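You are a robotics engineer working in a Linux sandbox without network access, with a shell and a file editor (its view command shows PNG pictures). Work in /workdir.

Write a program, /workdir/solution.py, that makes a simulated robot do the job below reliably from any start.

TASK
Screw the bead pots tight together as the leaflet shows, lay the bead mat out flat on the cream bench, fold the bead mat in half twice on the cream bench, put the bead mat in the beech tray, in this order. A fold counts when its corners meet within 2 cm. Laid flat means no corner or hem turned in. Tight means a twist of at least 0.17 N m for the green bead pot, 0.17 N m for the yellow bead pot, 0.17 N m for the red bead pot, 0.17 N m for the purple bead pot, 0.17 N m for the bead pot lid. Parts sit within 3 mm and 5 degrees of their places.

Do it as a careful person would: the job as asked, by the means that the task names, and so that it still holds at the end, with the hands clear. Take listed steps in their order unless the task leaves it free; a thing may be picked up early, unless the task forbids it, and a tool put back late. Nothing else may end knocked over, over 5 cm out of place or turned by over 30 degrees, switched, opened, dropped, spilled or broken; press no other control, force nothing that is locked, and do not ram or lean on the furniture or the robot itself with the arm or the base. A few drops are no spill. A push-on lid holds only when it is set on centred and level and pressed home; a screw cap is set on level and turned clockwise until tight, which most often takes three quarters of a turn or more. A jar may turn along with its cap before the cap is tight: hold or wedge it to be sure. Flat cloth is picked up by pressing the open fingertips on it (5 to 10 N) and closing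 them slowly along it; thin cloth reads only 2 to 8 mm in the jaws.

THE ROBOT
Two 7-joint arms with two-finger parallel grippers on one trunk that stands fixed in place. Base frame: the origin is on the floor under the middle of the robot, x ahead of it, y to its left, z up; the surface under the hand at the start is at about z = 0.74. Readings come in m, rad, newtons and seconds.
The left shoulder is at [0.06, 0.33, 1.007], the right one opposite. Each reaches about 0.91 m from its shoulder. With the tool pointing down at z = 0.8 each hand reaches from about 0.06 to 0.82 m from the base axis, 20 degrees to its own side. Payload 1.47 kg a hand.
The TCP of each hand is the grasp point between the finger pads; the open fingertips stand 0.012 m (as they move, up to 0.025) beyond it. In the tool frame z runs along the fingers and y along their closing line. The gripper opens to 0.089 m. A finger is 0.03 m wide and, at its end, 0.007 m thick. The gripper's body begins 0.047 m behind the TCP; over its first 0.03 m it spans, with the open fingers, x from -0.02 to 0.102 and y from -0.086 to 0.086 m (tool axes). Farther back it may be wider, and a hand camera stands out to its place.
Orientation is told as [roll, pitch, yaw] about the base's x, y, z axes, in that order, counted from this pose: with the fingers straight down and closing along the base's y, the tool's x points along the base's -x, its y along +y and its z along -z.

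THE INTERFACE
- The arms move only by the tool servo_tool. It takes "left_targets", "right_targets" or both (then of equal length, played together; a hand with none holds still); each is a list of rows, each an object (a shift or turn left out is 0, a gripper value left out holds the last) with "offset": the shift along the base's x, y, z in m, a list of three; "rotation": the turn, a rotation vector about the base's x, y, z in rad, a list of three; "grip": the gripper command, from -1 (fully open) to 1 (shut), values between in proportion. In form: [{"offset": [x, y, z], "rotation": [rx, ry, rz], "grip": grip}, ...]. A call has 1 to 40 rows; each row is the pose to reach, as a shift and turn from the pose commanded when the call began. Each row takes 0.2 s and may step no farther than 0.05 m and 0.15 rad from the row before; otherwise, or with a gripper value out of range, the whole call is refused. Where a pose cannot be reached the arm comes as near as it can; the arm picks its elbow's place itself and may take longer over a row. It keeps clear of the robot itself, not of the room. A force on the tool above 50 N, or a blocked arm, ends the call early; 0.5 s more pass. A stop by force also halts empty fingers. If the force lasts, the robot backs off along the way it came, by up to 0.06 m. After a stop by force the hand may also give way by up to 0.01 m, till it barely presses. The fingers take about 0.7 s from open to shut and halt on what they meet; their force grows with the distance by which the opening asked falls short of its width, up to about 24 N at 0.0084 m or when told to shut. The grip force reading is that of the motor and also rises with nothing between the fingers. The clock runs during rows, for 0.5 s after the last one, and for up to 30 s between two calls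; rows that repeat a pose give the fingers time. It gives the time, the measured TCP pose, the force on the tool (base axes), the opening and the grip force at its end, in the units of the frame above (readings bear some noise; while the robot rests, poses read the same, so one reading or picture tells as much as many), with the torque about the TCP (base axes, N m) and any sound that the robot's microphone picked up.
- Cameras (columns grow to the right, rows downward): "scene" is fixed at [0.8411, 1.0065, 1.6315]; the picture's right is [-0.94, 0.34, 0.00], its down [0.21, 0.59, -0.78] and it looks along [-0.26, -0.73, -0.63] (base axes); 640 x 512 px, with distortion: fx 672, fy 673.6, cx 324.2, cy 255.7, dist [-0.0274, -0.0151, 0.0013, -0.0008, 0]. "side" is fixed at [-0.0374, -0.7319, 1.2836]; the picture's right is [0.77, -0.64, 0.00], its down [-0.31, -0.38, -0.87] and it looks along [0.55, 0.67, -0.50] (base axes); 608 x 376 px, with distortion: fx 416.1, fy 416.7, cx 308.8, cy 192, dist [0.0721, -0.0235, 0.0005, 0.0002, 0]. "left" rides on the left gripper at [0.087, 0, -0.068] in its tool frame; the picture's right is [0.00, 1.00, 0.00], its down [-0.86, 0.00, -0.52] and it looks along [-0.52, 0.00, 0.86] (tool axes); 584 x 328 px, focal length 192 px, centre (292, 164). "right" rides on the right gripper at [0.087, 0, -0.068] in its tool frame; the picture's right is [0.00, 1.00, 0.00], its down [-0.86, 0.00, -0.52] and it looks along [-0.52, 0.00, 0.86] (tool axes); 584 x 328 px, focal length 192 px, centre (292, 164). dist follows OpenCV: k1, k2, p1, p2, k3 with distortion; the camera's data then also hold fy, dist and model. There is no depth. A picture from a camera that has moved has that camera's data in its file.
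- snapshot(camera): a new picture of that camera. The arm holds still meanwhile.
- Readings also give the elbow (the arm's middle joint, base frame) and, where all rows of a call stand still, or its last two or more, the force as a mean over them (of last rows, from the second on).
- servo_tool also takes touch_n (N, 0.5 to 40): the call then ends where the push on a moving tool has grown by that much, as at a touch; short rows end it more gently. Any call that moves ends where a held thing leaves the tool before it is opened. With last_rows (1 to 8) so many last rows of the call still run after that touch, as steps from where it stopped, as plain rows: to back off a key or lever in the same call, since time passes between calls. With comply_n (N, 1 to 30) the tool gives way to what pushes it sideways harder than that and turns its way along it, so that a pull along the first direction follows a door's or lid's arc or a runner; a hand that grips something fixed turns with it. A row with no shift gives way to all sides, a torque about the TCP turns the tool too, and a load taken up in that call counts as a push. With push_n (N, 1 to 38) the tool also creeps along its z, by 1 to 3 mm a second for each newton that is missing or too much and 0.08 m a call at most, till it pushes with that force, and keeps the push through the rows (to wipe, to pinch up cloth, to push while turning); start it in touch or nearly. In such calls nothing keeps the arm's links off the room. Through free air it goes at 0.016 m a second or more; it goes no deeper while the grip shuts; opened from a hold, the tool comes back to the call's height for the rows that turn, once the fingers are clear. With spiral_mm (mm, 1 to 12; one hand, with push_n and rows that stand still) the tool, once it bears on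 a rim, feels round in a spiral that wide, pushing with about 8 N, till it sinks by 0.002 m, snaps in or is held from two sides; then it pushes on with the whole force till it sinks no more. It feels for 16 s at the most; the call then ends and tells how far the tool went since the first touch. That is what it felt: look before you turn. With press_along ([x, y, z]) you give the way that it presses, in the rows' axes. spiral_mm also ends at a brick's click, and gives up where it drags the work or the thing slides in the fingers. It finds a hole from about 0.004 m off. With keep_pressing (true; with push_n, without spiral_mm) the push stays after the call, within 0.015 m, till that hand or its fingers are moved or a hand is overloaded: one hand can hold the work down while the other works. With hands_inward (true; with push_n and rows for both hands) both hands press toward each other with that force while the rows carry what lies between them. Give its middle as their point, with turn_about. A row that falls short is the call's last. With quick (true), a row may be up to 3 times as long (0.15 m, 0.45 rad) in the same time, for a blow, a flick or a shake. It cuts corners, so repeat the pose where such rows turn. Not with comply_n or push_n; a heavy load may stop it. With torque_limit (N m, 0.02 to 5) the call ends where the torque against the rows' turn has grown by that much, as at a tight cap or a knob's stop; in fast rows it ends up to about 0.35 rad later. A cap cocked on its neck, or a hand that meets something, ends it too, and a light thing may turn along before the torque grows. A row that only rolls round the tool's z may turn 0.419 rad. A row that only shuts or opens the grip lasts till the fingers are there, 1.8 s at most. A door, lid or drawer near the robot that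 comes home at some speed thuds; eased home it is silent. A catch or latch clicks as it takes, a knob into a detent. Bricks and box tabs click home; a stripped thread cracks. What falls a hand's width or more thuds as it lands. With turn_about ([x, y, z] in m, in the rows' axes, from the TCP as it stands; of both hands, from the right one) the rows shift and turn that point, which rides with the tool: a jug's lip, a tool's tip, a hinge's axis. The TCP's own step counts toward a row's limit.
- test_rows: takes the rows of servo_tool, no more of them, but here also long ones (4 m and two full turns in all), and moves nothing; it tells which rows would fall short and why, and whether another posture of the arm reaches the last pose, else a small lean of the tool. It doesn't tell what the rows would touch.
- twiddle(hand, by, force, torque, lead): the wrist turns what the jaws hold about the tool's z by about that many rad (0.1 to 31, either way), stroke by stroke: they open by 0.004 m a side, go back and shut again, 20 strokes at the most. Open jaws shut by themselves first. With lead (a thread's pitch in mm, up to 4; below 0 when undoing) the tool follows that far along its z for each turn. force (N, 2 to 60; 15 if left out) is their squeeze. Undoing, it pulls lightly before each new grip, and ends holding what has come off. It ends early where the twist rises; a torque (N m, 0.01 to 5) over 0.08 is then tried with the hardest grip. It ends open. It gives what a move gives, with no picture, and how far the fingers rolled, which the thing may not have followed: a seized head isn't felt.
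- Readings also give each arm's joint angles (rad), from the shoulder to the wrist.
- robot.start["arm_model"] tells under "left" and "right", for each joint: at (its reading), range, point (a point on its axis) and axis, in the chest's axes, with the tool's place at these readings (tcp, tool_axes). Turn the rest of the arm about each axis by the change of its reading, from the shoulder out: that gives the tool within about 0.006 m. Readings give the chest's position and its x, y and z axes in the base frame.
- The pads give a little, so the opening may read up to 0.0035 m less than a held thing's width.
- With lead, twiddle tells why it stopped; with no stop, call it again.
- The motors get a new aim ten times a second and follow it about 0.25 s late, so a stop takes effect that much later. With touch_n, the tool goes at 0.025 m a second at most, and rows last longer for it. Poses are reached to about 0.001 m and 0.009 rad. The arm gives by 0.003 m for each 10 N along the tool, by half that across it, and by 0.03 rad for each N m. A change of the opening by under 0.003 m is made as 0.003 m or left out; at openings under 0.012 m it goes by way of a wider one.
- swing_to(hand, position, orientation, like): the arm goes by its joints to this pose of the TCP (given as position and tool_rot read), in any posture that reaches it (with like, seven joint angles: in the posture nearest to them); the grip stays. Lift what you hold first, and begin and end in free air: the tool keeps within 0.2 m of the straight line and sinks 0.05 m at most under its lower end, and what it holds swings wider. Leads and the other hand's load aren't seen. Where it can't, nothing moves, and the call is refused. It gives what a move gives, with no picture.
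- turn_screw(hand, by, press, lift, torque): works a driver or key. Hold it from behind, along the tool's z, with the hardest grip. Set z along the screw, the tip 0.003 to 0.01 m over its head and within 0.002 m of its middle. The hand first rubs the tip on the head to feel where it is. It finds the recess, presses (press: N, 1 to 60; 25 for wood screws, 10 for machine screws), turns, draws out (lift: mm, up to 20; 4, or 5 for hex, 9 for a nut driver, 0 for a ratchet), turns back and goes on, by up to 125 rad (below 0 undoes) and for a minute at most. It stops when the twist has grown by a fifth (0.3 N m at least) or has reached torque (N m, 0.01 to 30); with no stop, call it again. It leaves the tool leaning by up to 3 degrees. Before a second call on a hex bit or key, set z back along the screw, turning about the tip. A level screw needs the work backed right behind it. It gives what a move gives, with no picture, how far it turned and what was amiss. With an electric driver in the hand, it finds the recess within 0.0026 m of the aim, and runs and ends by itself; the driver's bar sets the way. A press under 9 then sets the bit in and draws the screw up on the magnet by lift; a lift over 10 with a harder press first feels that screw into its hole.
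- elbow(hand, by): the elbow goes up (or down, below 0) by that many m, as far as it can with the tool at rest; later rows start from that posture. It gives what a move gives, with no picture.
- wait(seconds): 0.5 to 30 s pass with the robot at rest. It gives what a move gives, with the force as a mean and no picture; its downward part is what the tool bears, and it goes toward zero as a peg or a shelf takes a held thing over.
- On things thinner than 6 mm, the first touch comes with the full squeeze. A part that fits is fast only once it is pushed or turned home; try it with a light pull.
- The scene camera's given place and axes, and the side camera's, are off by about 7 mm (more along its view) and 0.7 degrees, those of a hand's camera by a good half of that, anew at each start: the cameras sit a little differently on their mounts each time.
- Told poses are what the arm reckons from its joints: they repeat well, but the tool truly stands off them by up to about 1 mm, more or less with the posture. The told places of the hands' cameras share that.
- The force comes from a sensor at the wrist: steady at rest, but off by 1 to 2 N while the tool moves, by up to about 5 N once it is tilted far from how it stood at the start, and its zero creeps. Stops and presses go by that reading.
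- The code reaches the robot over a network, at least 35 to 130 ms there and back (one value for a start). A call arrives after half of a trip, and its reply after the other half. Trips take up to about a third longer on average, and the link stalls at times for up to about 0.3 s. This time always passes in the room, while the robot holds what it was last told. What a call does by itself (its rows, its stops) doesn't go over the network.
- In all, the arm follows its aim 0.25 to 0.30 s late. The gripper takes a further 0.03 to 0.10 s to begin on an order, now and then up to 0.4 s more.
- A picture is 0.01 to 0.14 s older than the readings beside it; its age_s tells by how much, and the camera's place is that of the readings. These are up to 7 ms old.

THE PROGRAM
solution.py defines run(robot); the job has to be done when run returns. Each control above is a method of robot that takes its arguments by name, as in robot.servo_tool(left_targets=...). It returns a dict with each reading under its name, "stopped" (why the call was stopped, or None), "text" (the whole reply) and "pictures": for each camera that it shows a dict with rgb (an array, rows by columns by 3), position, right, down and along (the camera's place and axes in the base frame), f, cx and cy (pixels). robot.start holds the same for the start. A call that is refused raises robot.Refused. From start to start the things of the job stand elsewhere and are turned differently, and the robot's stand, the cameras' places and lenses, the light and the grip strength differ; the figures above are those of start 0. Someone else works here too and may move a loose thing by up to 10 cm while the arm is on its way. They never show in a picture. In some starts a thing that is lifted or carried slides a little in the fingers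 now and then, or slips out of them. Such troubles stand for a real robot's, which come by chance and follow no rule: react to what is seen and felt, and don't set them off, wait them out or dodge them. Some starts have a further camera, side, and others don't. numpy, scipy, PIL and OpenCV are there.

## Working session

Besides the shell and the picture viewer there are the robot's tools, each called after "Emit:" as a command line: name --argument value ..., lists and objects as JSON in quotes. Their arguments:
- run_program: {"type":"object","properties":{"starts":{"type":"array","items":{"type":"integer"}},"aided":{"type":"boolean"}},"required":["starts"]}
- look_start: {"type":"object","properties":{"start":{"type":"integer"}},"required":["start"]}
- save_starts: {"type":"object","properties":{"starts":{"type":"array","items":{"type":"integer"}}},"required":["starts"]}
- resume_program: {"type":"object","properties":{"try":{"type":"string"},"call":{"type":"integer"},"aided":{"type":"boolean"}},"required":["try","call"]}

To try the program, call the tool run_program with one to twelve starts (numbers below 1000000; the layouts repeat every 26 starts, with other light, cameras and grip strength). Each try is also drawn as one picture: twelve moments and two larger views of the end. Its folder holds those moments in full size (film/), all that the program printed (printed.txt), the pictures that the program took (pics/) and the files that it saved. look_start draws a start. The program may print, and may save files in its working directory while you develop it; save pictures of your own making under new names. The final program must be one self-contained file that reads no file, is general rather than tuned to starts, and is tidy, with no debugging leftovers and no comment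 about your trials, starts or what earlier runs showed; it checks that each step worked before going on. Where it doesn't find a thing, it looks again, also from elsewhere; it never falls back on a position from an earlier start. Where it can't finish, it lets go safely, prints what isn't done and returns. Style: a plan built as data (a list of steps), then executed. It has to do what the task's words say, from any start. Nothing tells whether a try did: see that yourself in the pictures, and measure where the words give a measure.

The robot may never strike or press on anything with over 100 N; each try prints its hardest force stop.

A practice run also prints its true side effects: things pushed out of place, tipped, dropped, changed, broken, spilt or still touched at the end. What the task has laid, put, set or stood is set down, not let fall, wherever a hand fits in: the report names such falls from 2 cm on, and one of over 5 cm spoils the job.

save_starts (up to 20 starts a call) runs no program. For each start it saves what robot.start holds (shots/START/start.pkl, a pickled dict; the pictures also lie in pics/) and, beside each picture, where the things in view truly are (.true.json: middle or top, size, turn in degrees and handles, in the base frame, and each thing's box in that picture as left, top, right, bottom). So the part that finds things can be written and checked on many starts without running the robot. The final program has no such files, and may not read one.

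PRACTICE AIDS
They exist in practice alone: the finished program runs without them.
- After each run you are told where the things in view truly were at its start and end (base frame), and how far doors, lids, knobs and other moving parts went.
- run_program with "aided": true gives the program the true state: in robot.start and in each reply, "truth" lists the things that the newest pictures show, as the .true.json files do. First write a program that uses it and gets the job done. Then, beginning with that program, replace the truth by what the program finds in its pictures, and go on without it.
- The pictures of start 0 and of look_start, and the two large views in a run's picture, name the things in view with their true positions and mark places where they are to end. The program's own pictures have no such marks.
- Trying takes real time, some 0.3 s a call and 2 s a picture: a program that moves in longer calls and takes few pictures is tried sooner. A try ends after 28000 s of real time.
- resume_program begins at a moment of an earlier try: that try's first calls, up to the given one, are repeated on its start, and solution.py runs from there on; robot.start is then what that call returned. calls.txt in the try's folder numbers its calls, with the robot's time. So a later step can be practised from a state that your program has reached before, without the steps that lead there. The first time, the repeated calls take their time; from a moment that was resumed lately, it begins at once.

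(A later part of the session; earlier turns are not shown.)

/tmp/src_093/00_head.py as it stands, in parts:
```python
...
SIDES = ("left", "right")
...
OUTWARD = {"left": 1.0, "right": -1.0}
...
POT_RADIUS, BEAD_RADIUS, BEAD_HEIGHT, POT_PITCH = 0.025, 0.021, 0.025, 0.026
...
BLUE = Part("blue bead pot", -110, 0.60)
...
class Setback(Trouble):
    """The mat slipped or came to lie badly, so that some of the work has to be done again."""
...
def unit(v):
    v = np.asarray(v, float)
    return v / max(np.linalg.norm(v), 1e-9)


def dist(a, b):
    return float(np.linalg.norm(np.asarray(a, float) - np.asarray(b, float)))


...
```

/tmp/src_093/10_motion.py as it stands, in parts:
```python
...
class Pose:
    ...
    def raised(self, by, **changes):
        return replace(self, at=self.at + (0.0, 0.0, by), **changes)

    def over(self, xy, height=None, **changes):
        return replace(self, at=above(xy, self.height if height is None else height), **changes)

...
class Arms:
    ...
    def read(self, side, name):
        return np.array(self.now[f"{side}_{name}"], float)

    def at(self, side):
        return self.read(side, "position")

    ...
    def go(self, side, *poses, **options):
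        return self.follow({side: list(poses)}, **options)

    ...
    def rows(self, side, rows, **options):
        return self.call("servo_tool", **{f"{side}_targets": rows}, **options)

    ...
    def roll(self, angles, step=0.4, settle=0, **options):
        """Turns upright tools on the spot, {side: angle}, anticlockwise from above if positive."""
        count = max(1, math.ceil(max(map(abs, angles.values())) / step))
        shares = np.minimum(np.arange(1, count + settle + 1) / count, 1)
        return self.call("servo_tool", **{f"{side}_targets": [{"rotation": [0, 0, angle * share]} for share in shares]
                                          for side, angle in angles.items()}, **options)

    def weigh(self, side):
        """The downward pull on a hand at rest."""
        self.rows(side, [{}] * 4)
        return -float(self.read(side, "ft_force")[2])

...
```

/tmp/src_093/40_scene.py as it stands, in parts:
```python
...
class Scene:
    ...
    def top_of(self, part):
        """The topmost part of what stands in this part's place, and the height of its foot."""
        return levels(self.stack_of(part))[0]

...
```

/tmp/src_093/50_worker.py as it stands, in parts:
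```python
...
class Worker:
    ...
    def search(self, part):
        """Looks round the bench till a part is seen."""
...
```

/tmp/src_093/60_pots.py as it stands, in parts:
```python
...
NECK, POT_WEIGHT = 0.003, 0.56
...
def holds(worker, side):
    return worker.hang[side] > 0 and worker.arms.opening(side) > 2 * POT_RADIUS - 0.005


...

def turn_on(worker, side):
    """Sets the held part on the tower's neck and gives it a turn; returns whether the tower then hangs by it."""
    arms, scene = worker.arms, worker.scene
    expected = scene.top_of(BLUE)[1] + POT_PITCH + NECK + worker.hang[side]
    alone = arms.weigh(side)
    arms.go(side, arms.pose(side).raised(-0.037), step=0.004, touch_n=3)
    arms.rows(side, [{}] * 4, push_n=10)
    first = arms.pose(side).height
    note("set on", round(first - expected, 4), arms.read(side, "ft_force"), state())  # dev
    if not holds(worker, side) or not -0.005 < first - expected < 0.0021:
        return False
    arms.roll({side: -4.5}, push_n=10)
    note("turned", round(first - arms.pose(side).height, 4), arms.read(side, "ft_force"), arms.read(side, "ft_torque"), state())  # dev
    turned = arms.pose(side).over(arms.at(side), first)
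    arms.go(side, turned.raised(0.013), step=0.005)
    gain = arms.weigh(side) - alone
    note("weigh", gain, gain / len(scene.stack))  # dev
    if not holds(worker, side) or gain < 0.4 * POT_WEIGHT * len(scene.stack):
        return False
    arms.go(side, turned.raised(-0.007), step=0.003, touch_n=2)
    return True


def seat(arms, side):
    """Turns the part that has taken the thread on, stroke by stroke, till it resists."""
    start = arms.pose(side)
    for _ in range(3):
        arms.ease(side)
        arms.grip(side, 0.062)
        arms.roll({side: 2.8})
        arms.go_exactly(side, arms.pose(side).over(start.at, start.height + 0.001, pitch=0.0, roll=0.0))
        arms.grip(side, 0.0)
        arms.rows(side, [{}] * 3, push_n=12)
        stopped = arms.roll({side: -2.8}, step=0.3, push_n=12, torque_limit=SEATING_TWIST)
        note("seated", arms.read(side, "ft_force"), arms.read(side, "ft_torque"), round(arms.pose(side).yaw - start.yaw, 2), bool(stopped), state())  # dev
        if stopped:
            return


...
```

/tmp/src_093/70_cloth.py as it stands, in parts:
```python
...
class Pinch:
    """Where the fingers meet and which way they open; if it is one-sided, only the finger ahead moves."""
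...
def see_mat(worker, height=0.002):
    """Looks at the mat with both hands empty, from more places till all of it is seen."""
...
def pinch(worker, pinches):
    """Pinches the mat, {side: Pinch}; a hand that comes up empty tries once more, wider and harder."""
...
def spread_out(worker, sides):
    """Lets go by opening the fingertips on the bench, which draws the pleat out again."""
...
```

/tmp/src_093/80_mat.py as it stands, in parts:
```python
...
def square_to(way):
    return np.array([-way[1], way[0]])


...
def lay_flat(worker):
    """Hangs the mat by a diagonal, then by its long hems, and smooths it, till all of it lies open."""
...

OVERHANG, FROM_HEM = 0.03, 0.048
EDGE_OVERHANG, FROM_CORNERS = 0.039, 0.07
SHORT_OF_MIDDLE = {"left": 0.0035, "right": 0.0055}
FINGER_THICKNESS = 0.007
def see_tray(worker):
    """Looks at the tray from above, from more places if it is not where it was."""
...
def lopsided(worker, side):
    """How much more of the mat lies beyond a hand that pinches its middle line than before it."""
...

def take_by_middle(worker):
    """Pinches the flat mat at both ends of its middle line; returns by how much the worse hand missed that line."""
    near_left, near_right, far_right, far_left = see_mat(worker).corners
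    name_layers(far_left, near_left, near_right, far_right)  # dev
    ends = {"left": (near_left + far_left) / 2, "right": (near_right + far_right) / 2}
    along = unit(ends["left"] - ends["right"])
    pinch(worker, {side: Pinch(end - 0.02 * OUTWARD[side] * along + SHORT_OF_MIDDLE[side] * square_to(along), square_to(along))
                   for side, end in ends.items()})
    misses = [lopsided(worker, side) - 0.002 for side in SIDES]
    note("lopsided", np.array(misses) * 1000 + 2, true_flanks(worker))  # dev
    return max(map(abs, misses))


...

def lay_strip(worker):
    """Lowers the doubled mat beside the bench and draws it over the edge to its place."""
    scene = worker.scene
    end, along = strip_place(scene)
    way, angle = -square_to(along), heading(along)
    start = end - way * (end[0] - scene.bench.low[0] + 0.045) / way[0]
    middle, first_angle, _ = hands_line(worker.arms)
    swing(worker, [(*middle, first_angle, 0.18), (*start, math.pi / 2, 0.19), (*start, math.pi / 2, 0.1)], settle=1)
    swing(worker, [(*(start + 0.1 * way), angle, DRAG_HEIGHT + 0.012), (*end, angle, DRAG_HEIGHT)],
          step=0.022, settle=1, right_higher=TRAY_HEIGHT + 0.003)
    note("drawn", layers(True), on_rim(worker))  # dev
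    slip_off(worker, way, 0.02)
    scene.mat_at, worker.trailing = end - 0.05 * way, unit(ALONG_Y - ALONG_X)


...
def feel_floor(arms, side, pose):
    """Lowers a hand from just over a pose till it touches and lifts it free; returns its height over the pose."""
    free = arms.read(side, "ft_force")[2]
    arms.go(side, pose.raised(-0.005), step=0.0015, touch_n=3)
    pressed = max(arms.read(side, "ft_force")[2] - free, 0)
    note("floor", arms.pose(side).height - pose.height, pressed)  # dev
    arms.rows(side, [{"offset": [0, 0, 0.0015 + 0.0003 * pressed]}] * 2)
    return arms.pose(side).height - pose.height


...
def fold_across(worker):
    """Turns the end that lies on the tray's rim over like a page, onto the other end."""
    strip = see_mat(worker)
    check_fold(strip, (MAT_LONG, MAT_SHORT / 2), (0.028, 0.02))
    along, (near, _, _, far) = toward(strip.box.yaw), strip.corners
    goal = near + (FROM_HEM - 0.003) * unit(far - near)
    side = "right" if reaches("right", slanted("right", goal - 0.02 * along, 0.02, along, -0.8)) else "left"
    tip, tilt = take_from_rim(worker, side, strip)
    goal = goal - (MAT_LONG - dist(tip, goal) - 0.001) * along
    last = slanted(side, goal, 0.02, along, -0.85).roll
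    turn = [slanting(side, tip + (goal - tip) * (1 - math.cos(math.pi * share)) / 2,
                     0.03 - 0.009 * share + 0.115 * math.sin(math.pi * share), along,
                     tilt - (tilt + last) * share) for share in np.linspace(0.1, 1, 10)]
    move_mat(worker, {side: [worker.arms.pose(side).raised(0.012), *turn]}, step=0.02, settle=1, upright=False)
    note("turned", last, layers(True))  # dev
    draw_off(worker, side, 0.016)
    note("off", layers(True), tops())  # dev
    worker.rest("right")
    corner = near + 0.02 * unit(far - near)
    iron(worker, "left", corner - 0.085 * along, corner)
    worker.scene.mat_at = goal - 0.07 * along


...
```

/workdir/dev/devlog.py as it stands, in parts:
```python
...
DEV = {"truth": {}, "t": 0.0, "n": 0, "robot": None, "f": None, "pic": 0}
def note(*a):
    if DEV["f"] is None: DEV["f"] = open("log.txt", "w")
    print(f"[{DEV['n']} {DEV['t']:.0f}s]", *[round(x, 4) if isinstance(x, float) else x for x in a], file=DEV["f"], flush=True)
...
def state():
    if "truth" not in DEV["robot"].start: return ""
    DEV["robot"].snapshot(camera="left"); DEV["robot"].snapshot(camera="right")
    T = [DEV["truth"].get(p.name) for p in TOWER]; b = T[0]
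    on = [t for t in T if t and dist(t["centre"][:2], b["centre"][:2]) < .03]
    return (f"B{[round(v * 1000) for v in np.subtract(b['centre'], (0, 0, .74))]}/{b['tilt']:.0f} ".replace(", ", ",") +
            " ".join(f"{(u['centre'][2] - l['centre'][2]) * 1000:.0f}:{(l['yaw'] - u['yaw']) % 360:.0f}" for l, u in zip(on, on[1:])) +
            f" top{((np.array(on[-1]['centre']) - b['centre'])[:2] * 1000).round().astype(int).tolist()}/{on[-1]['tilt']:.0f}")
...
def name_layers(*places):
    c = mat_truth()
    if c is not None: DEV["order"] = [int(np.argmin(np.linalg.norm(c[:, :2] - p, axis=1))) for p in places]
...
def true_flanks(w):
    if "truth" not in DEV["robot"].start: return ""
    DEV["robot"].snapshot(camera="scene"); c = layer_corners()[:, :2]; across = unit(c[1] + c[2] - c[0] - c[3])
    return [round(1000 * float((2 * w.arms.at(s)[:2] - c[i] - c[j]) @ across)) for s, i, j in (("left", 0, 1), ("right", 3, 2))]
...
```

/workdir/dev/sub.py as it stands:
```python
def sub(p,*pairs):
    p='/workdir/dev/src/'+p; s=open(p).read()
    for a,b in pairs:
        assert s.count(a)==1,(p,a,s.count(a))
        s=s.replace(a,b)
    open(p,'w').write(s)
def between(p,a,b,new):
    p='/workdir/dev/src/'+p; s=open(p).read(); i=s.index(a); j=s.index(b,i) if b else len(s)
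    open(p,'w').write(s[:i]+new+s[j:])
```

View /workdir/view/s.png

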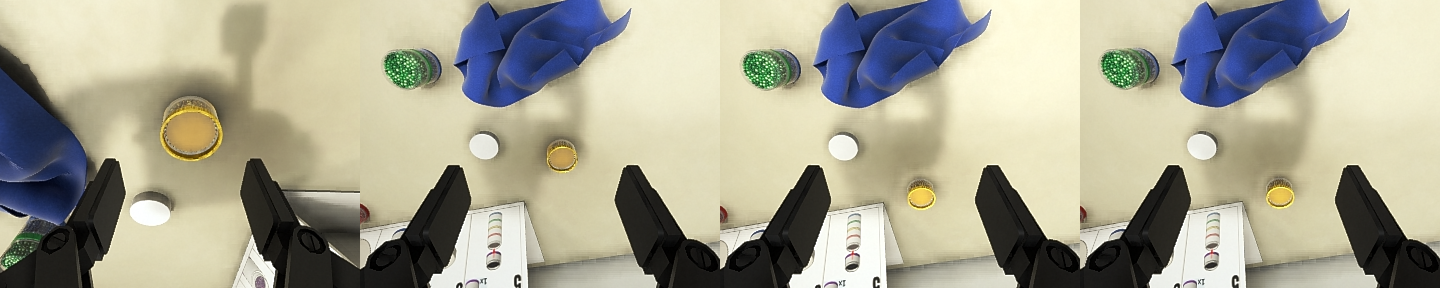

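```bash
cd /workdir/dev; cat > /tmp/e.py <<'EOF'
from sub import *
sub('80_mat.py',
 ('OVERHANG, FROM_HEM = 0.03, 0.048','OVERHANG, FROM_HEM = 0.027, 0.048'),
 ('SHORT_OF_MIDDLE = {"left": 0.0035, "right": 0.0055}','SHORT_OF_MIDDLE = {"left": 0.002, "right": 0.002}'),
 ('[0, 0, 0.0015 + 0.0003 * pressed]','[0, 0, 0.0003 + 0.0003 * pressed]'),
 ('(FROM_HEM - 0.003) * unit(far - near)\n    side','(FROM_HEM + 0.002) * unit(far - near)\n    side'),
 ('dist(tip, goal) - 0.001) * along','dist(tip, goal) - 0.005) * along'))
between('80_mat.py', 'def take_by_middle(worker):', 'def lay_strip(worker):', '''def take_by_middle(worker, short):
    """Pinches the flat mat so far short of both ends of its middle line; returns how lopsided it lies in each hand."""
    near_left, near_right, far_right, far_left = see_mat(worker).corners
    name_layers(far_left, near_left, near_right, far_right)  # dev
    ends = (near_left + far_left) / 2, (near_right + far_right) / 2
    along = unit(ends[0] - ends[1])
    pinch(worker, {side: Pinch(end - 0.02 * OUTWARD[side] * along + by * square_to(along), square_to(along))
                   for side, end, by in zip(SIDES, ends, short)})
    misses = np.array([lopsided(worker, side) - 0.002 for side in SIDES])
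    note("lopsided", misses * 1000 + 2, true_flanks(worker), short * 1000)  # dev
    return misses


def fold_lengthwise(worker):
    """Lifts the mat by its middle line, so that the halves hang together, and lays it with one end on the tray's rim."""
    DEV["turn"] = 0.0  # dev
    see_tray(worker)
    short = np.full(2, SHORT_OF_MIDDLE)
    for slack in (0.0085, 0.0095, 0.0105, 0.0125, 0.015):
        misses = take_by_middle(worker, short)
        if np.abs(misses).max() < slack:
            return lay_strip(worker)
        short -= np.clip(0.25 * misses, -0.006, 0.006)
        spread_out(worker, SIDES)
        lay_flat(worker)
    raise Setback("the bead mat was not taken by its middle")


''')
sub('80_mat.py',('SHORT_OF_MIDDLE = {"left": 0.002, "right": 0.002}','SHORT_OF_MIDDLE = 0.002'))
between('60_pots.py','def turn_on(worker, side):','def seat(arms, side):','''def tower_hangs(worker, side, height, alone):
    """Lifts the held part off a height; if the tower comes along, stands that down again and says so."""
    arms = worker.arms
    pose = arms.pose(side).over(arms.at(side), height)
    arms.go(side, pose.raised(0.013), step=0.005)
    gain = arms.weigh(side) - alone
    note("weigh", gain, gain / len(worker.scene.stack))  # dev
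    if not holds(worker, side) or gain < 0.4 * POT_WEIGHT * len(worker.scene.stack):
        return False
    arms.go(side, pose.raised(-0.007), step=0.003, touch_n=2)
    return True


def turn_on(worker, side):
    """Sets the held part on the tower's neck and gives it a turn; returns whether the tower then hangs by it."""
    arms, scene = worker.arms, worker.scene
    expected = scene.top_of(BLUE)[1] + POT_PITCH + NECK + worker.hang[side]
    alone = arms.weigh(side)
    arms.go(side, arms.pose(side).raised(-0.037), step=0.004, touch_n=3)
    arms.rows(side, [{}] * 4, push_n=10)
    first = arms.pose(side).height
    note("set on", round(first - expected, 4), arms.read(side, "ft_force"), state())  # dev
    if not holds(worker, side):
        return False
    if not -0.005 < first - expected < 0.0021 and not tower_hangs(worker, side, first, alone):
        return False
    arms.roll({side: -4.5}, push_n=10)
    note("turned", round(first - arms.pose(side).height, 4), arms.read(side, "ft_force"), arms.read(side, "ft_torque"), state())  # dev
    return tower_hangs(worker, side, first, alone)


''')
EOF
PYTHONPATH=. python3 /tmp/e.py; python3 acts.py 093 | cut -c1-330; grep -h "ironed Q" ../runs/0[78]*/log.txt | sed 's/.*ironed Q//' | tr '\n' ' '; sed -n '/def route/,/^def /p' src/*.py | head -50
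```

```text
093 52 |417: 29D 58H 94C 71H 99s 101=OK@663
093 53 |380: 27D 60H 91s 94s 95H 89s 90s 91C 81H 100=OK@735 |834: 32D 53H 55D
093 54 
093 56 |386: 37D 54H 98H 96s 100s 100=OK@617 98s 101H 96s 98s |868: 31D 61H
093 57 |396: 25D 50H 88s 92s 92H 90s 93s 94C 84H 97=OK@761 |869: 31D 54H
093 58 |406: 28D 53H 88s 96s 99=OK@602 95s 96s 98s |934: 27F 34D
093 59 |360: 29D 49H 82H 90s 92s 92C 71H 69H 99s 100=OK@743 98C 97s 96s 103H
093 60 |361: 28D 60H 96s 101=OK@548
093 61 |343: 24D 31H 58H 52D 54H 51D 39D 41H 62H 71H 89s
093 63 |364: 27D 52H 74H 82C 74H 100=OK@629
093 64 |413: 30D 32H 55H 96s 98=OK@653 96s 94s 92s 99H 98s
093 65 
[[32,12,1],[-5,0,0],[-5,1,9]] [[-3,0,4],[4,29,7],[8,30,9]] [[-12,11,0],[-17,15,11],[-21,-1,20]] [[-7,1,2],[-8,26,2],[-2,27,10]] [[3,5,0],[7,31,2],[7,29,16]] [[0,6,2],[-8,13,16],[-36,-34,14]] [[-7,0,4],[2,20,6],[3,8,6]] [[-2,2,1],[-1,38,5],[3,35,7]] [[-1,-1,2],[-3,5,8],[1,-7,16]] [[-2,2,1],[-8,30,1],[-8,28,3]] [[-1,-3,1],[12,24,3],[11,4,9]] [[-4,3,1],[-5,30,3],[6,29,8]] [[-6,-5,8],[12,22,5],[10,-8,17]] [[-2,4,2],[1,-1,3],[3,3,11]] [[-2,-1,2],[1,1,10],[5,1,11]] [[-2,5,1],[-2,-2,12],[-2,1,14]] [[-1,-5,5],[4,17,2],[8,11,18]] [[-4,5,1],[0,9,5],[12,12,8]] [[-2,-1,1],[-1,19,0],[9,23,10]] [[-4,-4,1],[-3,-4,4],[-1,-10,7]] [[3,-4,5],[5,-3,6],[7,-8,7]] [[0,11,1],[-7,6,1],[2,11,6]] [[-6,1,2],[-1,0,8],[2,-4,10]] [[-6,6,1],[-6,2,8],[-2,0,15]] [[-3,-7,1],[5,5,0],[6,3,11]] [[-7,1,3],[0,-2,4],[2,-10,7]] [[-2,-7,13],[5,0,7],[11,-155,4]] [[-5,-2,3],[-1,-1,6],[6,-3,7]] [[27,15,0],[-5,-28,-4],[2,-13,2]] [[2,6,0],[11,8,0],[18,7,17]] [[-4,-1,8],[3,1,7],[5,-5,14]] [[-3,1,5],[4,-2,5],[9,-5,7]] [[19,11,-2],[-6,-23,-2],[-5,-12,11]] [[8,13,1],[7,7,3],[5,26,3]] [[-6,-4,9],[5,0,7],[6,-1,12]] [[5,6,1],[8,3,2],[13,4,6]] [[-1,3,1],[1,20,0],[15,47,7]] [[0,4,1],[2,9,1],[11,13,17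]] [[-4,2,2],[0,-1,3],[4,-3,19]] def route(scene, side, start, goal, width, hang, other):
    """The cheapest way that keeps clear of the things and of the balls of the other hand, or None."""
    def gaps(poses):
        balls = hand_balls(poses, width, hang)
        return np.stack([scene.gap(balls).min(1), scene.mat_gap(balls).min(1), apart(balls, other).min((1, 2)) - 0.02])

    ends = gaps([start, goal])
    for way in sorted(ways(start, goal), key=lambda way: way_cost(start, way, bool(hang))):
        if not all(pose.at[0] > 0.2 and reaches(side, pose) for pose in way[1:-1]):
            continue
        poses = [pose for a, b in zip([start, *way], way) for pose in a.blend(b, a.steps_to(b, 0.015, 0.2))]
        away = np.array([[dist(pose.at, end.at) for pose in poses] for end in (start, goal)])
        needed = np.minimum(MARGIN, (ends[:, :, None] + 0.15 * np.maximum(away - 0.04, 0)).min(1) - 0.002)
        if (gaps(poses) >= needed).all():
            return way
    return None


# ---------------------------------------------------------------- the worker

def other_side(side):
```

```bash
cd /workdir/dev; for f in ../runs/0{7[5-9],8[0-3]}*/log.txt; do grep -h "ironed Q" $f | sed "s/.*ironed Q/$(echo $f | cut -d/ -f3 | sed s/_start/:/) /"; done | tr '\n' ' '; diff <(sed -n '/^def take_from_rim/,/^def iron/p' /tmp/src_083/80_mat.py) <(sed -n '/^def take_from_rim/,/^def iron/p' /tmp/src_093/80_mat.py); grep -n "^OVERHANG\|^SHORT_OF" /tmp/src_083/80_mat.py; for s in 52 60 63 64 58; do grep -hE "tray \[|turned [-0-9.]+ Q|off Q|drawn" ../runs/093_start$s/log.txt | cut -c1-150; done
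```

```text
075:0 [[-3,0,4],[4,29,7],[8,30,9]] 075:12 [[-12,11,0],[-17,15,11],[-21,-1,20]] 075:13 [[-7,1,2],[-8,26,2],[-2,27,10]] 075:17 [[3,5,0],[7,31,2],[7,29,16]] 075:2 [[0,6,2],[-8,13,16],[-36,-34,14]] 075:22 [[-7,0,4],[2,20,6],[3,8,6]] 075:23 [[-2,2,1],[-1,38,5],[3,35,7]] 075:3 [[-1,-1,2],[-3,5,8],[1,-7,16]] 075:4 [[-2,2,1],[-8,30,1],[-8,28,3]] 075:6 [[-1,-3,1],[12,24,3],[11,4,9]] 075:6 [[-4,3,1],[-5,30,3],[6,29,8]] 075:7 [[-6,-5,8],[12,22,5],[10,-8,17]] 077:11 [[-2,4,2],[1,-1,3],[3,3,11]] 077:19 [[-2,-1,2],[1,1,10],[5,1,11]] 077:2 [[-2,5,1],[-2,-2,12],[-2,1,14]] 077:23 [[-1,-5,5],[4,17,2],[8,11,18]] 077:8 [[-4,5,1],[0,9,5],[12,12,8]] 077:8 [[-2,-1,1],[-1,19,0],[9,23,10]] 078:0 [[-4,-4,1],[-3,-4,4],[-1,-10,7]] 078:14 [[3,-4,5],[5,-3,6],[7,-8,7]] 078:20 [[0,11,1],[-7,6,1],[2,11,6]] 078:20 [[-6,1,2],[-1,0,8],[2,-4,10]] 078:21 [[-6,6,1],[-6,2,8],[-2,0,15]] 078:23 [[-3,-7,1],[5,5,0],[6,3,11]] 078:25 [[-7,1,3],[0,-2,4],[2,-10,7]] 078:3 [[-2,-7,13],[5,0,7],[11,-155,4]] 078:5 [[-5,-2,3],[-1,-1,6],[6,-3,7]] 079:4 [[27,15,0],[-5,-28,-4],[2,-13,2]] 080:11 [[2,6,0],[11,8,0],[18,7,17]] 080:11 [[-4,-1,8],[3,1,7],[5,-5,14]] 080:16 [[-3,1,5],[4,-2,5],[9,-5,7]] 080:17 [[19,11,-2],[-6,-23,-2],[-5,-12,11]] 080:3 [[8,13,1],[7,7,3],[5,26,3]] 080:4 [[-6,-4,9],[5,0,7],[6,-1,12]] 080:7 [[5,6,1],[8,3,2],[13,4,6]] 081:11 [[-1,3,1],[1,20,0],[15,47,7]] 082:11 [[0,4,1],[2,9,1],[11,13,17]] 083:11 [[-4,2,2],[0,-1,3],[4,-3,19]] 1,2c1,2
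< def take_from_rim(worker, side, shape, from_near):
<     """Takes all layers of the end that juts over the tray's rim; returns the fingertips' place, depth and tilt."""
---
> def take_from_rim(worker, side, strip):
>     """Takes both layers of the end that juts over the tray's rim; returns the fingertips' place and tilt."""
4,9c4,11
<     along = toward(shape.box.yaw)
<     views = look_down(worker, {"right": shape.corners[1] + 0.05 * ALONG_X}, 0.16)
<     raised = Shape(views, Grid.around(rim, 0.16, 0.002), TRAY_HEIGHT + 0.002).rim
<     near, far = (raised[np.argmax(raised @ (sign * square_to(along) - along))] for sign in (1, -1))
<     edge = near + from_near * unit(far - near)
<     depth = min((rim - edge) @ out / (along @ out) - 0.011, 0.02)
---
>     along = toward(strip.box.yaw)
>     views = look_down(worker, {"right": strip.corners[1] + 0.05 * ALONG_X}, 0.16)
>     raised = Shape(views, Grid.around(rim, 0.16, 0.002), TRAY_HEIGHT + 0.002)
>     if not raised.found:
>         raise Miss("the bead mat no longer lies on the tray's rim")
>     near, far = (raised.rim[np.argmax(raised.rim @ (sign * square_to(along) - along))] for sign in (1, -1))
>     edge = near + FROM_HEM * unit(far - near)
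>     depth = min((rim - edge) @ out / (along @ out) - 0.0105, 0.022)
15,17c17,19
<     closing = ((0.0, 0.052), (0.006, 0.04), (0.012, 0.027), (0.015, 0.014), (0.016, 0.0))
<     return tip, depth, scoop(worker, side, along, 0.98, TRAY_FLOOR,
<                              [(edge - 0.015 * along, *closing[0]), *((tip, *stage) for stage in closing)])
---
>     stations = [(edge - 0.015 * along, TRAY_FLOOR, 0.052), *((tip, TRAY_FLOOR + rise, width) for rise, width in (
>         (0.0, 0.052), (0.006, 0.04), (0.012, 0.027), (0.015, 0.014), (0.016, 0.0)))]
>     return tip, scoop(worker, side, along, 0.98, stations, on_floor=True)
21c23
<     """Turns the end that lies on the tray's rim over like a page, a little past the other end, which lifts the fold."""
---
>     """Turns the end that lies on the tray's rim over like a page, onto the other end."""
25c27
<     goal = near + FROM_HEM * unit(far - near)
---
>     goal = near + (FROM_HEM - 0.003) * unit(far - near)
27,29c29,31
<     tip, _, tilt = take_from_rim(worker, side, strip, FROM_HEM)
<     goal = goal - (MAT_LONG - dist(tip, goal) - 0.004) * along
<     last = slanted(side, goal, 0.02, along, -0.8).roll
---
>     tip, tilt = take_from_rim(worker, side, strip)
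>     goal = goal - (MAT_LONG - dist(tip, goal) - 0.001) * along
>     last = slanted(side, goal, 0.02, along, -0.85).roll
31c33
<                      0.03 - 0.011 * share + 0.115 * math.sin(math.pi * share), along,
---
>                      0.03 - 0.009 * share + 0.115 * math.sin(math.pi * share), along,
41d42
<     DEV["end"] = np.array((near, far))  # dev
232:OVERHANG, FOLD_OVERHANG, FROM_HEM = 0.028, 0.031, 0.05
[438 668s] tray [ 0.489 -0.335] 0.07 [0.488, -0.334, 0.752] -86.0
[455 697s] drawn L[-6,-8,-1]R[-4,-6,7][[445,100,4],[456,-244,17]] rim b22/17 t28/24
[475 735s] turned 0.4192 Q[[-4,-7,-1],[-4,-10,18],[6,-22,24]]
[478 739s] off Q[[-4,-7,-1],[-5,0,2],[-1,-7,11]] top 16
[501 785s] tray [ 0.489 -0.333] 0.07 [0.488, -0.333, 0.752] -86.0
[360 554s] tray [ 0.439 -0.408] 0.14 [0.439, -0.409, 0.752] -82.0
[377 592s] drawn L[-4,4,9]R[-2,5,13][[388,19,1],[412,-326,19]] rim b30/19 t25/32
[397 630s] turned 0.85 Q[[-3,5,7],[2,1,11],[4,-16,36]]
[400 634s] off Q[[-3,6,5],[-7,0,7],[-6,-4,18]] top 19
[423 678s] tray [ 0.439 -0.408] 0.14 [0.439, -0.407, 0.752] -82.0
[419 634s] tray [ 0.48  -0.381] 0.07 [0.48, -0.381, 0.752] -86.0
[436 667s] drawn L[-5,-6,0]R[-4,2,7][[389,51,1],[405,-299,19]] rim b28/19 t26/26
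[457 706s] turned 0.7962 Q[[-4,-6,0],[-4,-19,22],[-1,-20,31]]
[460 710s] off Q[[-4,-5,1],[-9,-12,4],[-12,-14,7]] top 23
[484 756s] tray [ 0.48  -0.383] 0.07 [0.48, -0.382, 0.752] -86.0
[432 658s] tray [ 0.659 -0.434] 0.244 [0.659, -0.433, 0.752] -76.0
[584 943s] drawn L[-1,-2,1]R[-3,4,9][[487,-30,1],[536,-376,16]] rim b29/16 t24/25
[604 980s] turned 0.85 Q[[0,-1,1],[-5,-48,20],[-1,-42,26]]
[607 984s] off Q[[0,-1,1],[-5,-8,13],[-6,-17,11]] top 19
[398 608s] tray [ 0.517 -0.369] -0.192 [0.518, -0.37, 0.752] -101.0
[492 794s] drawn L[19,3,8]R[17,5,6][[467,76,1],[434,-273,26]] rim b37/26 t28/32
[513 833s] turned 0.3654 Q[[18,0,13],[9,-18,19],[-5,-19,33]]
[516 837s] off Q[[18,2,9],[10,-10,4],[-5,-5,10]] top 30
[539 881s] tray [ 0.517 -0.369] -0.192 [0.518, -0.369, 0.752] -101.0
```

```bash
cd /workdir/dev; python3 - <<'EOF'
import re,glob,numpy as np
rows=[]
for f in sorted(glob.glob('/workdir/runs/0[789][0-9]_start*/log.txt')):
    prev=''
    for l in open(f):
        m=re.search(r'folded\? \[\s*([-\d.]+)\s+([-\d.]+)\s*\] (-?\d+) ([\d.]+) (\d+) Q(\S+) GAP (\d+)',l)
        if m and int(m[7])<45:
            q=np.vstack([[0,0,0],eval(m[6])]); g2=max(np.linalg.norm(a[:2]-b[:2]) for a in q for b in q)
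            rows.append((int(m[7]),round(g2),f.split('/')[3].replace('_start',':'),'T' if 'in tray' in prev else 'b',float(m[1]),float(m[2]),int(m[3]),float(m[4]),int(m[5]),np.ptp(q,axis=0).tolist()))
        prev=l
for r in sorted(rows): print(*r)
EOF
cat src/35_shape.py
```

```text
11 9 088:13 T 3.9 4.9 1 0.263 5 [8, 9, 6]
14 8 093:60 T 1.5 7.6 5 0.26 5 [8, 6, 12]
14 9 093:52 b 1.4 6.4 3 0.263 3 [7, 8, 12]
17 13 086:11 b -13.0 11.0 1 0.241 12 [8, 12, 14]
19 12 088:13 b -1.0 19.0 3 0.27 5 [7, 11, 17]
19 18 093:63 b 2.5 15.9 14 0.274 8 [16, 10, 5]
20 9 083:11 b 5.3 7.6 1 0.266 5 [8, 5, 19]
20 9 090:11 b 4.9 8.1 -1 0.266 4 [8, 5, 19]
20 9 091:11 b 4.9 7.8 -1 0.266 5 [8, 5, 19]
20 9 092:11 b 5.2 7.8 1 0.266 5 [8, 5, 19]
20 11 093:60 b 4.6 10.2 4 0.27 6 [8, 10, 18]
21 21 093:52 T 2.1 3.2 -13 0.242 11 [14, 15, 9]
22 18 091:11 T -3.0 5.5 1 0.249 6 [18, 2, 18]
22 19 088:25 b 0.5 16.6 8 0.27 8 [12, 18, 10]
22 22 087:11 T 3.0 11.0 9 0.251 15 [21, 14, 14]
23 23 093:63 T 0.0 12.9 7 0.259 9 [16, 16, 1]
24 12 088:6 b -13.2 8.7 4 0.231 6 [9, 12, 22]
24 17 082:11 b 5.0 17.0 -7 0.263 8 [11, 13, 17]
25 24 093:58 T 0.7 18.6 10 0.259 13 [23, 11, 8]
25 25 093:58 b 3.8 11.0 5 0.267 9 [24, 12, 8]
27 23 087:11 b -5.0 11.0 3 0.247 7 [21, 23, 13]
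29 29 088:17 T 10.0 9.6 6 0.268 7 [7, 29, 3]
31 28 088:17 b 11.9 18.3 5 0.276 10 [4, 28, 14]
32 25 085:11 T 10.5 12.4 0 0.268 16 [24, 14, 25]
32 32 088:5 T 5.4 8.1 0 0.262 11 [31, 20, 3]
33 28 088:5 b 5.0 17.0 1 0.262 8 [24, 24, 21]
42 42 085:11 b -10.8 16.9 2 0.247 12 [42, 8, 15]
# ---------------------------------------------------------------- the mat's outline

@dataclass(frozen=True)
class Tip:
    """A corner of the mat's outline, with the two ways in which the outline leaves it."""
    xy: np.ndarray
    arms: np.ndarray

    @property
    def inward(self):
        return unit(self.arms.sum(0))

    @property
    def angle(self):
        return math.acos(np.clip(self.arms[0] @ self.arms[1], -1, 1))

    def arms_toward(self, xy):
        """The arms, that one first which points more nearly at a place."""
        return self.arms[np.argsort(-self.arms @ (xy - self.xy))]


class Shape:
    """The mat's outline on the bench, from the cells that it covers in every view."""

    def __init__(self, views, grid, height=0.002):
        points = above(grid.points, height)
        share = np.min([np.where(view.sample(view.clear, points) > 0.99, view.sample(mat_share(view), points), np.inf)
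                        for view in views], axis=0)
        self.grid, self.unseen = grid, np.isinf(share)
        covered = cv2.GaussianBlur(np.where(self.unseen, 0, share).astype(np.float32), (0, 0), 0.7) > 0.5
        self.mask = ndimage.binary_fill_holes(largest_patch(covered))
        self.share = self.mask.sum() * grid.cell ** 2 / (MAT_LONG * MAT_SHORT)
        contours = cv2.findContours(self.mask.astype(np.uint8), cv2.RETR_EXTERNAL, cv2.CHAIN_APPROX_NONE)[0]
        self.rim = grid.place(contours[0][:, 0, ::-1]) if contours else np.zeros((1, 2))

    @property
    def found(self):
        return self.share > 0.1

    @property
    def whole(self):
        """Whether the views show the mat and all of its rim."""
        return self.found and (ndimage.binary_dilation(self.mask, iterations=2) & self.unseen).sum() < 12

    @property
    def centre(self):
        return self.grid.points[self.mask].mean(0)

    @property
    def box(self):
        """The least rectangle about the outline; its longer side comes first and points to the left."""
        centre, size, degrees = cv2.minAreaRect(self.rim.astype(np.float32))
        return Box(np.array(centre), np.sort(size)[::-1], math.radians(degrees + 90 * (size[1] > size[0])) % math.pi)

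    @property
    def corners(self):
        """The outermost points toward the box's corners: near left, near right, far right and far left."""
        local = self.box.local(self.rim)
        return self.rim[[np.argmax(local @ signs) for signs in ((1, 1), (-1, 1), (-1, -1), (1, -1))]]

    @property
    def nose(self):
        """Where the outline ends on the right, in line with the middle of the box."""
        box = self.box
        local = box.local(self.rim)
        return box.place((local[np.abs(local[:, 1]) < 0.015, 0].min(), 0.0))

    @property
    def lacks(self):
        """By how much the sides are shorter than the mat's: near, right, far and left."""
        return np.tile((MAT_LONG, MAT_SHORT), 2) - np.linalg.norm(self.corners - np.roll(self.corners, -1, 0), axis=1)

    @property
    def diagonal_lacks(self):
        """The same for the diagonal that starts at each corner."""
        return MAT_DIAGONAL - np.linalg.norm(self.corners - np.roll(self.corners, 2, 0), axis=1)

    @property
    def shortfall(self):
        return np.maximum(self.lacks, 0).sum()

    @property
    def dents(self):
        """How far the outline strays from the straight lines between its corners."""
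        quad = self.corners.astype(np.float32)
        return max(abs(cv2.pointPolygonTest(quad, tuple(point), True)) for point in self.rim)

    @property
    def blunt(self):
        """Which of the corners are not sharp, as one is that is turned in."""
        sharp = self.tips(widest=1.95)
        return np.array([not any(dist(tip.xy, corner) < 0.01 for tip in sharp) for corner in self.corners])

    def tips(self, span=0.03, widest=2.3):
        """The outline's corners, the sharpest first."""
        count = round(span / self.grid.cell / 1.1)
        ahead, behind = (np.roll(self.rim, shift, 0) - self.rim for shift in (-count, count))
        angles = (np.arctan2(*behind.T[::-1]) - np.arctan2(*ahead.T[::-1])) % math.tau
        if cv2.contourArea(self.rim.astype(np.float32), oriented=True) < 0:
            angles = math.tau - angles
        angles = ndimage.gaussian_filter1d(angles, 1.0, mode="wrap")
        sharpest = (angles == ndimage.minimum_filter1d(angles, 2 * count - 1, mode="wrap")) & (angles < widest)
        return [Tip(self.rim[i], np.array([unit(ahead[i]), unit(behind[i])]))
                for i in sorted(np.flatnonzero(sharpest), key=lambda i: angles[i])]


def largest_patch(mask):
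    labels, count = ndimage.label(mask)
    return labels == 1 + np.argmax(np.bincount(labels.ravel(), minlength=2)[1:]) if count else mask
```

```bash
cd /workdir/dev; for f in ../runs/0{[2-9]}*/log.txt ../runs/0[2-9][0-9]_*/log.txt; do [ -f $f ] && grep -q "\] lost " $f && echo "$(echo $f | cut -d/ -f3) $(grep -h '\] lost ' $f | head -1 | cut -c1-70) | $(grep -hE 'TROUBLE' $f | cut -c1-70) | $(grep -h END $f | cut -c1-70)"; done | tail -40; sed -n '/^def ways/,/^def route/p' src/*.py; sed -n '/^class Outline/,/^def [a-z]/p' src/30_find.py; sed -n '/^def spot/,/^def /p;' src/30_find.py;  sed -n '/^class Part/,/^TOWER/p' src/00_head.py
```

```text
023_start2 [71 106s] lost green bead pot [ 0.5213 -0.0328  0.817 ] stopped in row |  | [132 197s] END bl[510,-26,16]110/0 cpu 9.2178
024_start0 [34 53s] lost green bead pot [ 0.5448 -0.0554  0.8173] stopped in row  |  | [82 122s] END bl[416,-66,16]86/0 cpu 9.5438
026_start7 [70 88s] lost yellow bead pot [ 0.453  -0.1269  0.8425] stopped in row |  | [280 355s] END B[733,357,16]/0 26:53 26:277 26:216 26:226 17:111 top[0
032_start15 [35 55s] lost green bead pot [ 0.5156 -0.0297  0.8177] stopped in row  |  | [695 1168s] END B[721,361,16]/0 26:166 26:158 26:170 26:358 17:338 top
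062_start29 [239 329s] lost blue bead pot [ 0.4944 -0.148   0.9122] None |  | [621 1151s] END B[773,23,25]/90 0:0 top[-18, 19]/90 open 0.75 top 28 d
062_start30 [158 216s] lost purple bead pot [ 0.5099 -0.0548  0.86  ] stopped in r |  | [710 1151s] END B[689,507,16]/0 26:157 26:92 26:272 26:289 17:308 top[
062_start47 [170 244s] lost purple bead pot [ 0.4041 -0.1445  0.8584] stopped in r |  | [491 778s] END B[723,360,16]/0 26:94 26:252 26:41 26:297 17:90 top[0, 
067_start0 [35 55s] lost green bead pot [ 0.558  -0.0535  0.8179] stopped in row  |  | [805 1300s] END B[719,393,16]/0 26:261 26:176 26:32 26:109 17:126 top[
067_start15 [36 56s] lost green bead pot [ 0.51   -0.0261  0.8172] stopped in row  |  | [803 1301s] END B[719,363,16]/0 26:167 26:166 26:186 26:28 17:351 top[
067_start19 [171 223s] lost bead pot lid [ 0.5163 -0.0655  0.8751] stopped in row  |  | [794 1305s] END B[697,514,16]/0 26:48 26:335 26:126 26:123 17:330 top[
067_start2 [245 340s] lost bead pot lid [ 0.4804 -0.1514  0.8935] stopped in row  |  | [731 1301s] END B[692,-239,16]/0 26:13 26:75 26:103 27:216 17:25 top[0
067_start7 [70 88s] lost yellow bead pot [ 0.4476 -0.1284  0.8445] stopped in row |  | [797 1300s] END B[719,367,16]/0 26:50 26:309 26:186 26:264 17:137 top[
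073_start1 [70 99s] lost yellow bead pot [ 0.654  -0.0148  0.8438] stopped in row |  | [531 920s] END B[670,22,25]/90 0:180 top[24, -11]/90 open 0.98 top 12 
073_start14 [56 87s] lost green bead pot [0.4061 0.0916 0.8184] stopped in row 7 ( |  | [785 1251s] END B[701,504,16]/0 26:68 26:60 26:337 26:48 17:92 top[0, 
073_start21 [22 35s] lost blue bead pot [ 0.4504 -0.0097  0.8055] stopped in row 1 |  | [790 1251s] END B[721,356,16]/0 26:124 26:285 26:18 26:143 17:290 top[
073_start5 [233 328s] lost purple bead pot [0.5625 0.0313 0.8955] stopped in row  |  | [696 1253s] END B[737,-46,25]/90 0:182 top[-23, -13]/90 open 0.76 top 
078_start21 [146 203s] lost purple bead pot [ 0.4396 -0.1642  0.8666] stopped in r |  | [540 862s] END B[720,356,16]/0 26:120 26:286 26:43 26:252 17:185 top[0
080_start10 [36 53s] lost green bead pot [ 0.5702 -0.0846  0.8284] stopped in row  | [249 388s] TROUBLE the purple bead pot could not be taken | [253 395s] END B[526,-53,16]/0 26:179 26:320 26:120 top[0, 0]/0 open 0
093_start52 [108 158s] lost red bead pot [ 0.4691 -0.0705  0.879 ] stopped in row  |  | [531 835s] END B[719,392,16]/0 26:309 26:175 26:354 26:172 17:111 top[
093_start54 [74 110s] lost yellow bead pot [0.5925 0.0278 0.853 ] stopped in row 7 | [193 317s] TROUBLE the red bead pot could not be taken | [195 317s] END B[547,29,16]/0 26:2 26:134 29:110 top[0, 0]/0 open 0.35
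093_start64 [75 103s] lost yellow bead pot [ 0.4703 -0.1159  0.7963] stopped in ro |  | [615 1001s] END B[695,511,16]/0 26:212 26:293 26:328 26:65 17:28 top[0
093_start65 [83 117s] lost yellow bead pot [0.6187 0.0913 0.8533] stopped in row 2 | [171 315s] TROUBLE the yellow bead pot could not be taken | [173 315s] END B[501,-10,16]/0 26:170 top[0, 0]/0 open 0.25 top 46 d01
def ways(start, goal):
    """Lists of poses that lead from one pose to another: straight, or level by way of one point."""
    yield [goal]
    rings = [end.at[:2] + radius * toward(angle) for end, radius in ((goal, 0.11), (goal, 0.17), (start, 0.13))
             for angle in np.arange(10) * math.tau / 10]
    for level in (0.0, 0.035, 0.065, 0.11, 0.17, 0.23):
        level += min(start.height, goal.height)
        first, second = max(level, start.height), max(level, goal.height)
        for via in (start.at[:2], goal.at[:2], *rings):
            for turned in (goal, start):
                yield [start.over(start.at, first), turned.over(via, first), turned.over(via, second),
                       goal.over(goal.at, second), goal]


def way_cost(start, way, loaded):
    """Its length; with a load, the stretches count more the higher they run."""
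    return sum((dist(a.at, b.at) + 0.03 * dist(a.angles, b.angles)) * (1 + loaded * 12 * (a.height + b.height))
               for a, b in zip([start, *way], way))


def route(scene, side, start, goal, width, hang, other):
class Outline:
    """The clearest edges in a view of a part, or of the top of a tower, as points about its axis."""

    def __init__(self, view, stack, guess, foot=0.0):
        self.view, self.guess = view, np.asarray(guess, float)
        near = heading(view.origin[:2] - guess) + np.linspace(-1.5, 1.5, 32)
        (top, foot), *lower = levels(stack, foot)
        if top is LID:
            arcs = [(top, np.linspace(0, math.tau, 56, endpoint=False), POT_RADIUS - 0.0003, foot + top.height, 1.0),
                    (top, near[4:-4], POT_RADIUS, foot, 0.7)]
        else:
            arcs = [(top, near, POT_RADIUS, foot, 1.0), (top, near[2:-2], BEAD_RADIUS, foot + top.height, 0.45),
                    (top, near[2:-2] + math.pi, BEAD_RADIUS, foot + BEAD_HEIGHT, 0.6)]
        arcs += [(part, near, POT_RADIUS, foot, 0.6) for part, foot in lower[:1]]
        rows = np.array([(*(radius * toward(a)), z, *toward(a), 0.0, weight, TOWER.index(part))
                         for part, angles, radius, z, weight in arcs for a in angles])
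        self.points, self.weights = rows[:, :3], rows[:, 6]
        self.parts = [(part, rows[:, 7] == TOWER.index(part), self.images(part)) for part in stack[-2:]]
        self.on_bench = rows[:, 2] == 0
        rim = above(guess, 0.0) + self.points
        normals = view.pixels(rim + 0.001 * rows[:, 3:6]) - view.pixels(rim)
        self.normals = normals / np.linalg.norm(normals, axis=-1, keepdims=True)

    def images(self, part):
        if part is LID:
            return [cv2.GaussianBlur(image, (0, 0), 0.7) for image in (self.view.light, self.view.whiteness()[0])]
        return self.view.light, self.view.tint(part.hue, part.strength * 1.3)

    def steps(self, pixels):
        """How much like the edge that belongs there each pixel looks, and whether it is in sight."""
        inner, outer = pixels - 1.3 * self.normals, pixels + 1.3 * self.normals
        likeness = np.zeros(pixels.shape[:-1])
        for part, own, images in self.parts:
            light, colour = (View.at_pixels(image, inner[..., own, :]) - View.at_pixels(image, outer[..., own, :])
                             for image in images)
            if part is LID:
                likeness[..., own] = 0.6 * np.tanh(np.abs(light) / 0.12) + 0.2 * np.tanh(colour / 0.5) - 0.1
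            else:
                likeness[..., own] = 0.6 * np.tanh((colour + 0.5 * self.on_bench[own] * np.maximum(-light, 0)) / 0.4)
        return likeness, View.at_pixels(self.view.clear, outer)

    def fit(self, reach=0.012):
        """The place of the axis, and the outline's contrast there."""
        xy, contrast = self.guess, 0.0
        for span, cell in ((reach, 0.001), (0.00125, 0.00025)):
            grid = Grid.around(xy, span + cell / 4, cell)
            steps, seen = self.steps(self.view.pixels(above(grid.points, 0.0)[:, :, None] + self.points))
            seen = seen * self.weights
            xy, contrast = grid.best((steps * seen).sum(-1) / np.maximum(seen.sum(-1), 0.7 * self.weights.sum()))
        return xy, contrast

    def stretches(self, xy):
        """Where the edge runs, stretch by stretch: points about the axis, their pixels and the edge's normals."""
        pixels = self.view.pixels(above(xy, 0.0) + self.points)
        shifts = np.linspace(-1, 1, 41) * (1.0 + 0.05 * np.ptp(pixels[:, 0]))
        steps, seen = self.steps(pixels + shifts[:, None, None] * self.normals)
        steps = ndimage.gaussian_filter(steps * (seen > 0.99).all(0), (1.5, 1.5), mode="nearest")
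        best = steps.argmax(0)
        good = (self.weights == 1) & (steps.max(0) > 0.17) & (best > 0) & (best < len(shifts) - 1)
        good &= np.arange(len(good)) % 4 == 1
        return self.points[good], (pixels + shifts[best, None] * self.normals)[good], self.normals[good]


@dataclass(frozen=True)
class Sighting:
    """The outline, in one view, of a landmark: a part for as long as it stays in one place."""
    view: View
    landmark: int
    xy: np.ndarray
    points: np.ndarray
    pixels: np.ndarray
    normals: np.ndarray


def calibrate(cameras, sightings):
def spot(views, stack, grid, allowed=True):
    """The rough place of a part, or of a tower of parts, by all views together, and how sure it is."""
    (top, foot), *lower = levels(stack)
    total = weights = 0.0
    for view in views:
        response, weight = top_response(view, top, grid, foot)
        walls = [wall_response(view, part, grid, foot) for part, foot in lower[:3]]
        total = total + weight * (2 * response + sum(walls)) / (2 + len(walls))
        weights = weights + weight
    return grid.best(total / np.maximum(weights, 0.4) * allowed)


class Outline:
    """The clearest edges in a view of a part, or of the top of a tower, as points about its axis."""

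    def __init__(self, view, stack, guess, foot=0.0):
        self.view, self.guess = view, np.asarray(guess, float)
        near = heading(view.origin[:2] - guess) + np.linspace(-1.5, 1.5, 32)
        (top, foot), *lower = levels(stack, foot)
        if top is LID:
            arcs = [(top, np.linspace(0, math.tau, 56, endpoint=False), POT_RADIUS - 0.0003, foot + top.height, 1.0),
                    (top, near[4:-4], POT_RADIUS, foot, 0.7)]
        else:
            arcs = [(top, near, POT_RADIUS, foot, 1.0), (top, near[2:-2], BEAD_RADIUS, foot + top.height, 0.45),
                    (top, near[2:-2] + math.pi, BEAD_RADIUS, foot + BEAD_HEIGHT, 0.6)]
        arcs += [(part, near, POT_RADIUS, foot, 0.6) for part, foot in lower[:1]]
        rows = np.array([(*(radius * toward(a)), z, *toward(a), 0.0, weight, TOWER.index(part))
                         for part, angles, radius, z, weight in arcs for a in angles])
        self.points, self.weights = rows[:, :3], rows[:, 6]
        self.parts = [(part, rows[:, 7] == TOWER.index(part), self.images(part)) for part in stack[-2:]]
        self.on_bench = rows[:, 2] == 0
        rim = above(guess, 0.0) + self.points
        normals = view.pixels(rim + 0.001 * rows[:, 3:6]) - view.pixels(rim)
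        self.normals = normals / np.linalg.norm(normals, axis=-1, keepdims=True)

    def images(self, part):
        if part is LID:
            return [cv2.GaussianBlur(image, (0, 0), 0.7) for image in (self.view.light, self.view.whiteness()[0])]
        return self.view.light, self.view.tint(part.hue, part.strength * 1.3)

    def steps(self, pixels):
        """How much like the edge that belongs there each pixel looks, and whether it is in sight."""
        inner, outer = pixels - 1.3 * self.normals, pixels + 1.3 * self.normals
        likeness = np.zeros(pixels.shape[:-1])
        for part, own, images in self.parts:
            light, colour = (View.at_pixels(image, inner[..., own, :]) - View.at_pixels(image, outer[..., own, :])
                             for image in images)
            if part is LID:
                likeness[..., own] = 0.6 * np.tanh(np.abs(light) / 0.12) + 0.2 * np.tanh(colour / 0.5) - 0.1
            else:
                likeness[..., own] = 0.6 * np.tanh((colour + 0.5 * self.on_bench[own] * np.maximum(-light, 0)) / 0.4)
        return likeness, View.at_pixels(self.view.clear, outer)

    def fit(self, reach=0.012):
        """The place of the axis, and the outline's contrast there."""
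        xy, contrast = self.guess, 0.0
        for span, cell in ((reach, 0.001), (0.00125, 0.00025)):
            grid = Grid.around(xy, span + cell / 4, cell)
            steps, seen = self.steps(self.view.pixels(above(grid.points, 0.0)[:, :, None] + self.points))
            seen = seen * self.weights
            xy, contrast = grid.best((steps * seen).sum(-1) / np.maximum(seen.sum(-1), 0.7 * self.weights.sum()))
        return xy, contrast

    def stretches(self, xy):
        """Where the edge runs, stretch by stretch: points about the axis, their pixels and the edge's normals."""
        pixels = self.view.pixels(above(xy, 0.0) + self.points)
        shifts = np.linspace(-1, 1, 41) * (1.0 + 0.05 * np.ptp(pixels[:, 0]))
        steps, seen = self.steps(pixels + shifts[:, None, None] * self.normals)
        steps = ndimage.gaussian_filter(steps * (seen > 0.99).all(0), (1.5, 1.5), mode="nearest")
        best = steps.argmax(0)
        good = (self.weights == 1) & (steps.max(0) > 0.17) & (best > 0) & (best < len(shifts) - 1)
        good &= np.arange(len(good)) % 4 == 1
        return self.points[good], (pixels + shifts[best, None] * self.normals)[good], self.normals[good]


@dataclass(frozen=True)
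class Sighting:
    """The outline, in one view, of a landmark: a part for as long as it stays in one place."""
    view: View
    landmark: int
    xy: np.ndarray
    points: np.ndarray
    pixels: np.ndarray
    normals: np.ndarray


def calibrate(cameras, sightings):
class Part:
    """A pot or the lid; hue and strength are those of its colour against the cream bench."""
    name: str
    hue: float
    strength: float
    height: float = 0.031


BLUE = Part("blue bead pot", -110, 0.60)
LID = Part("bead pot lid", -103, 0.14, 0.013)
TOWER = (BLUE, Part("green bead pot", 178, 0.38), Part("yellow bead pot", 80, 0.55),
```

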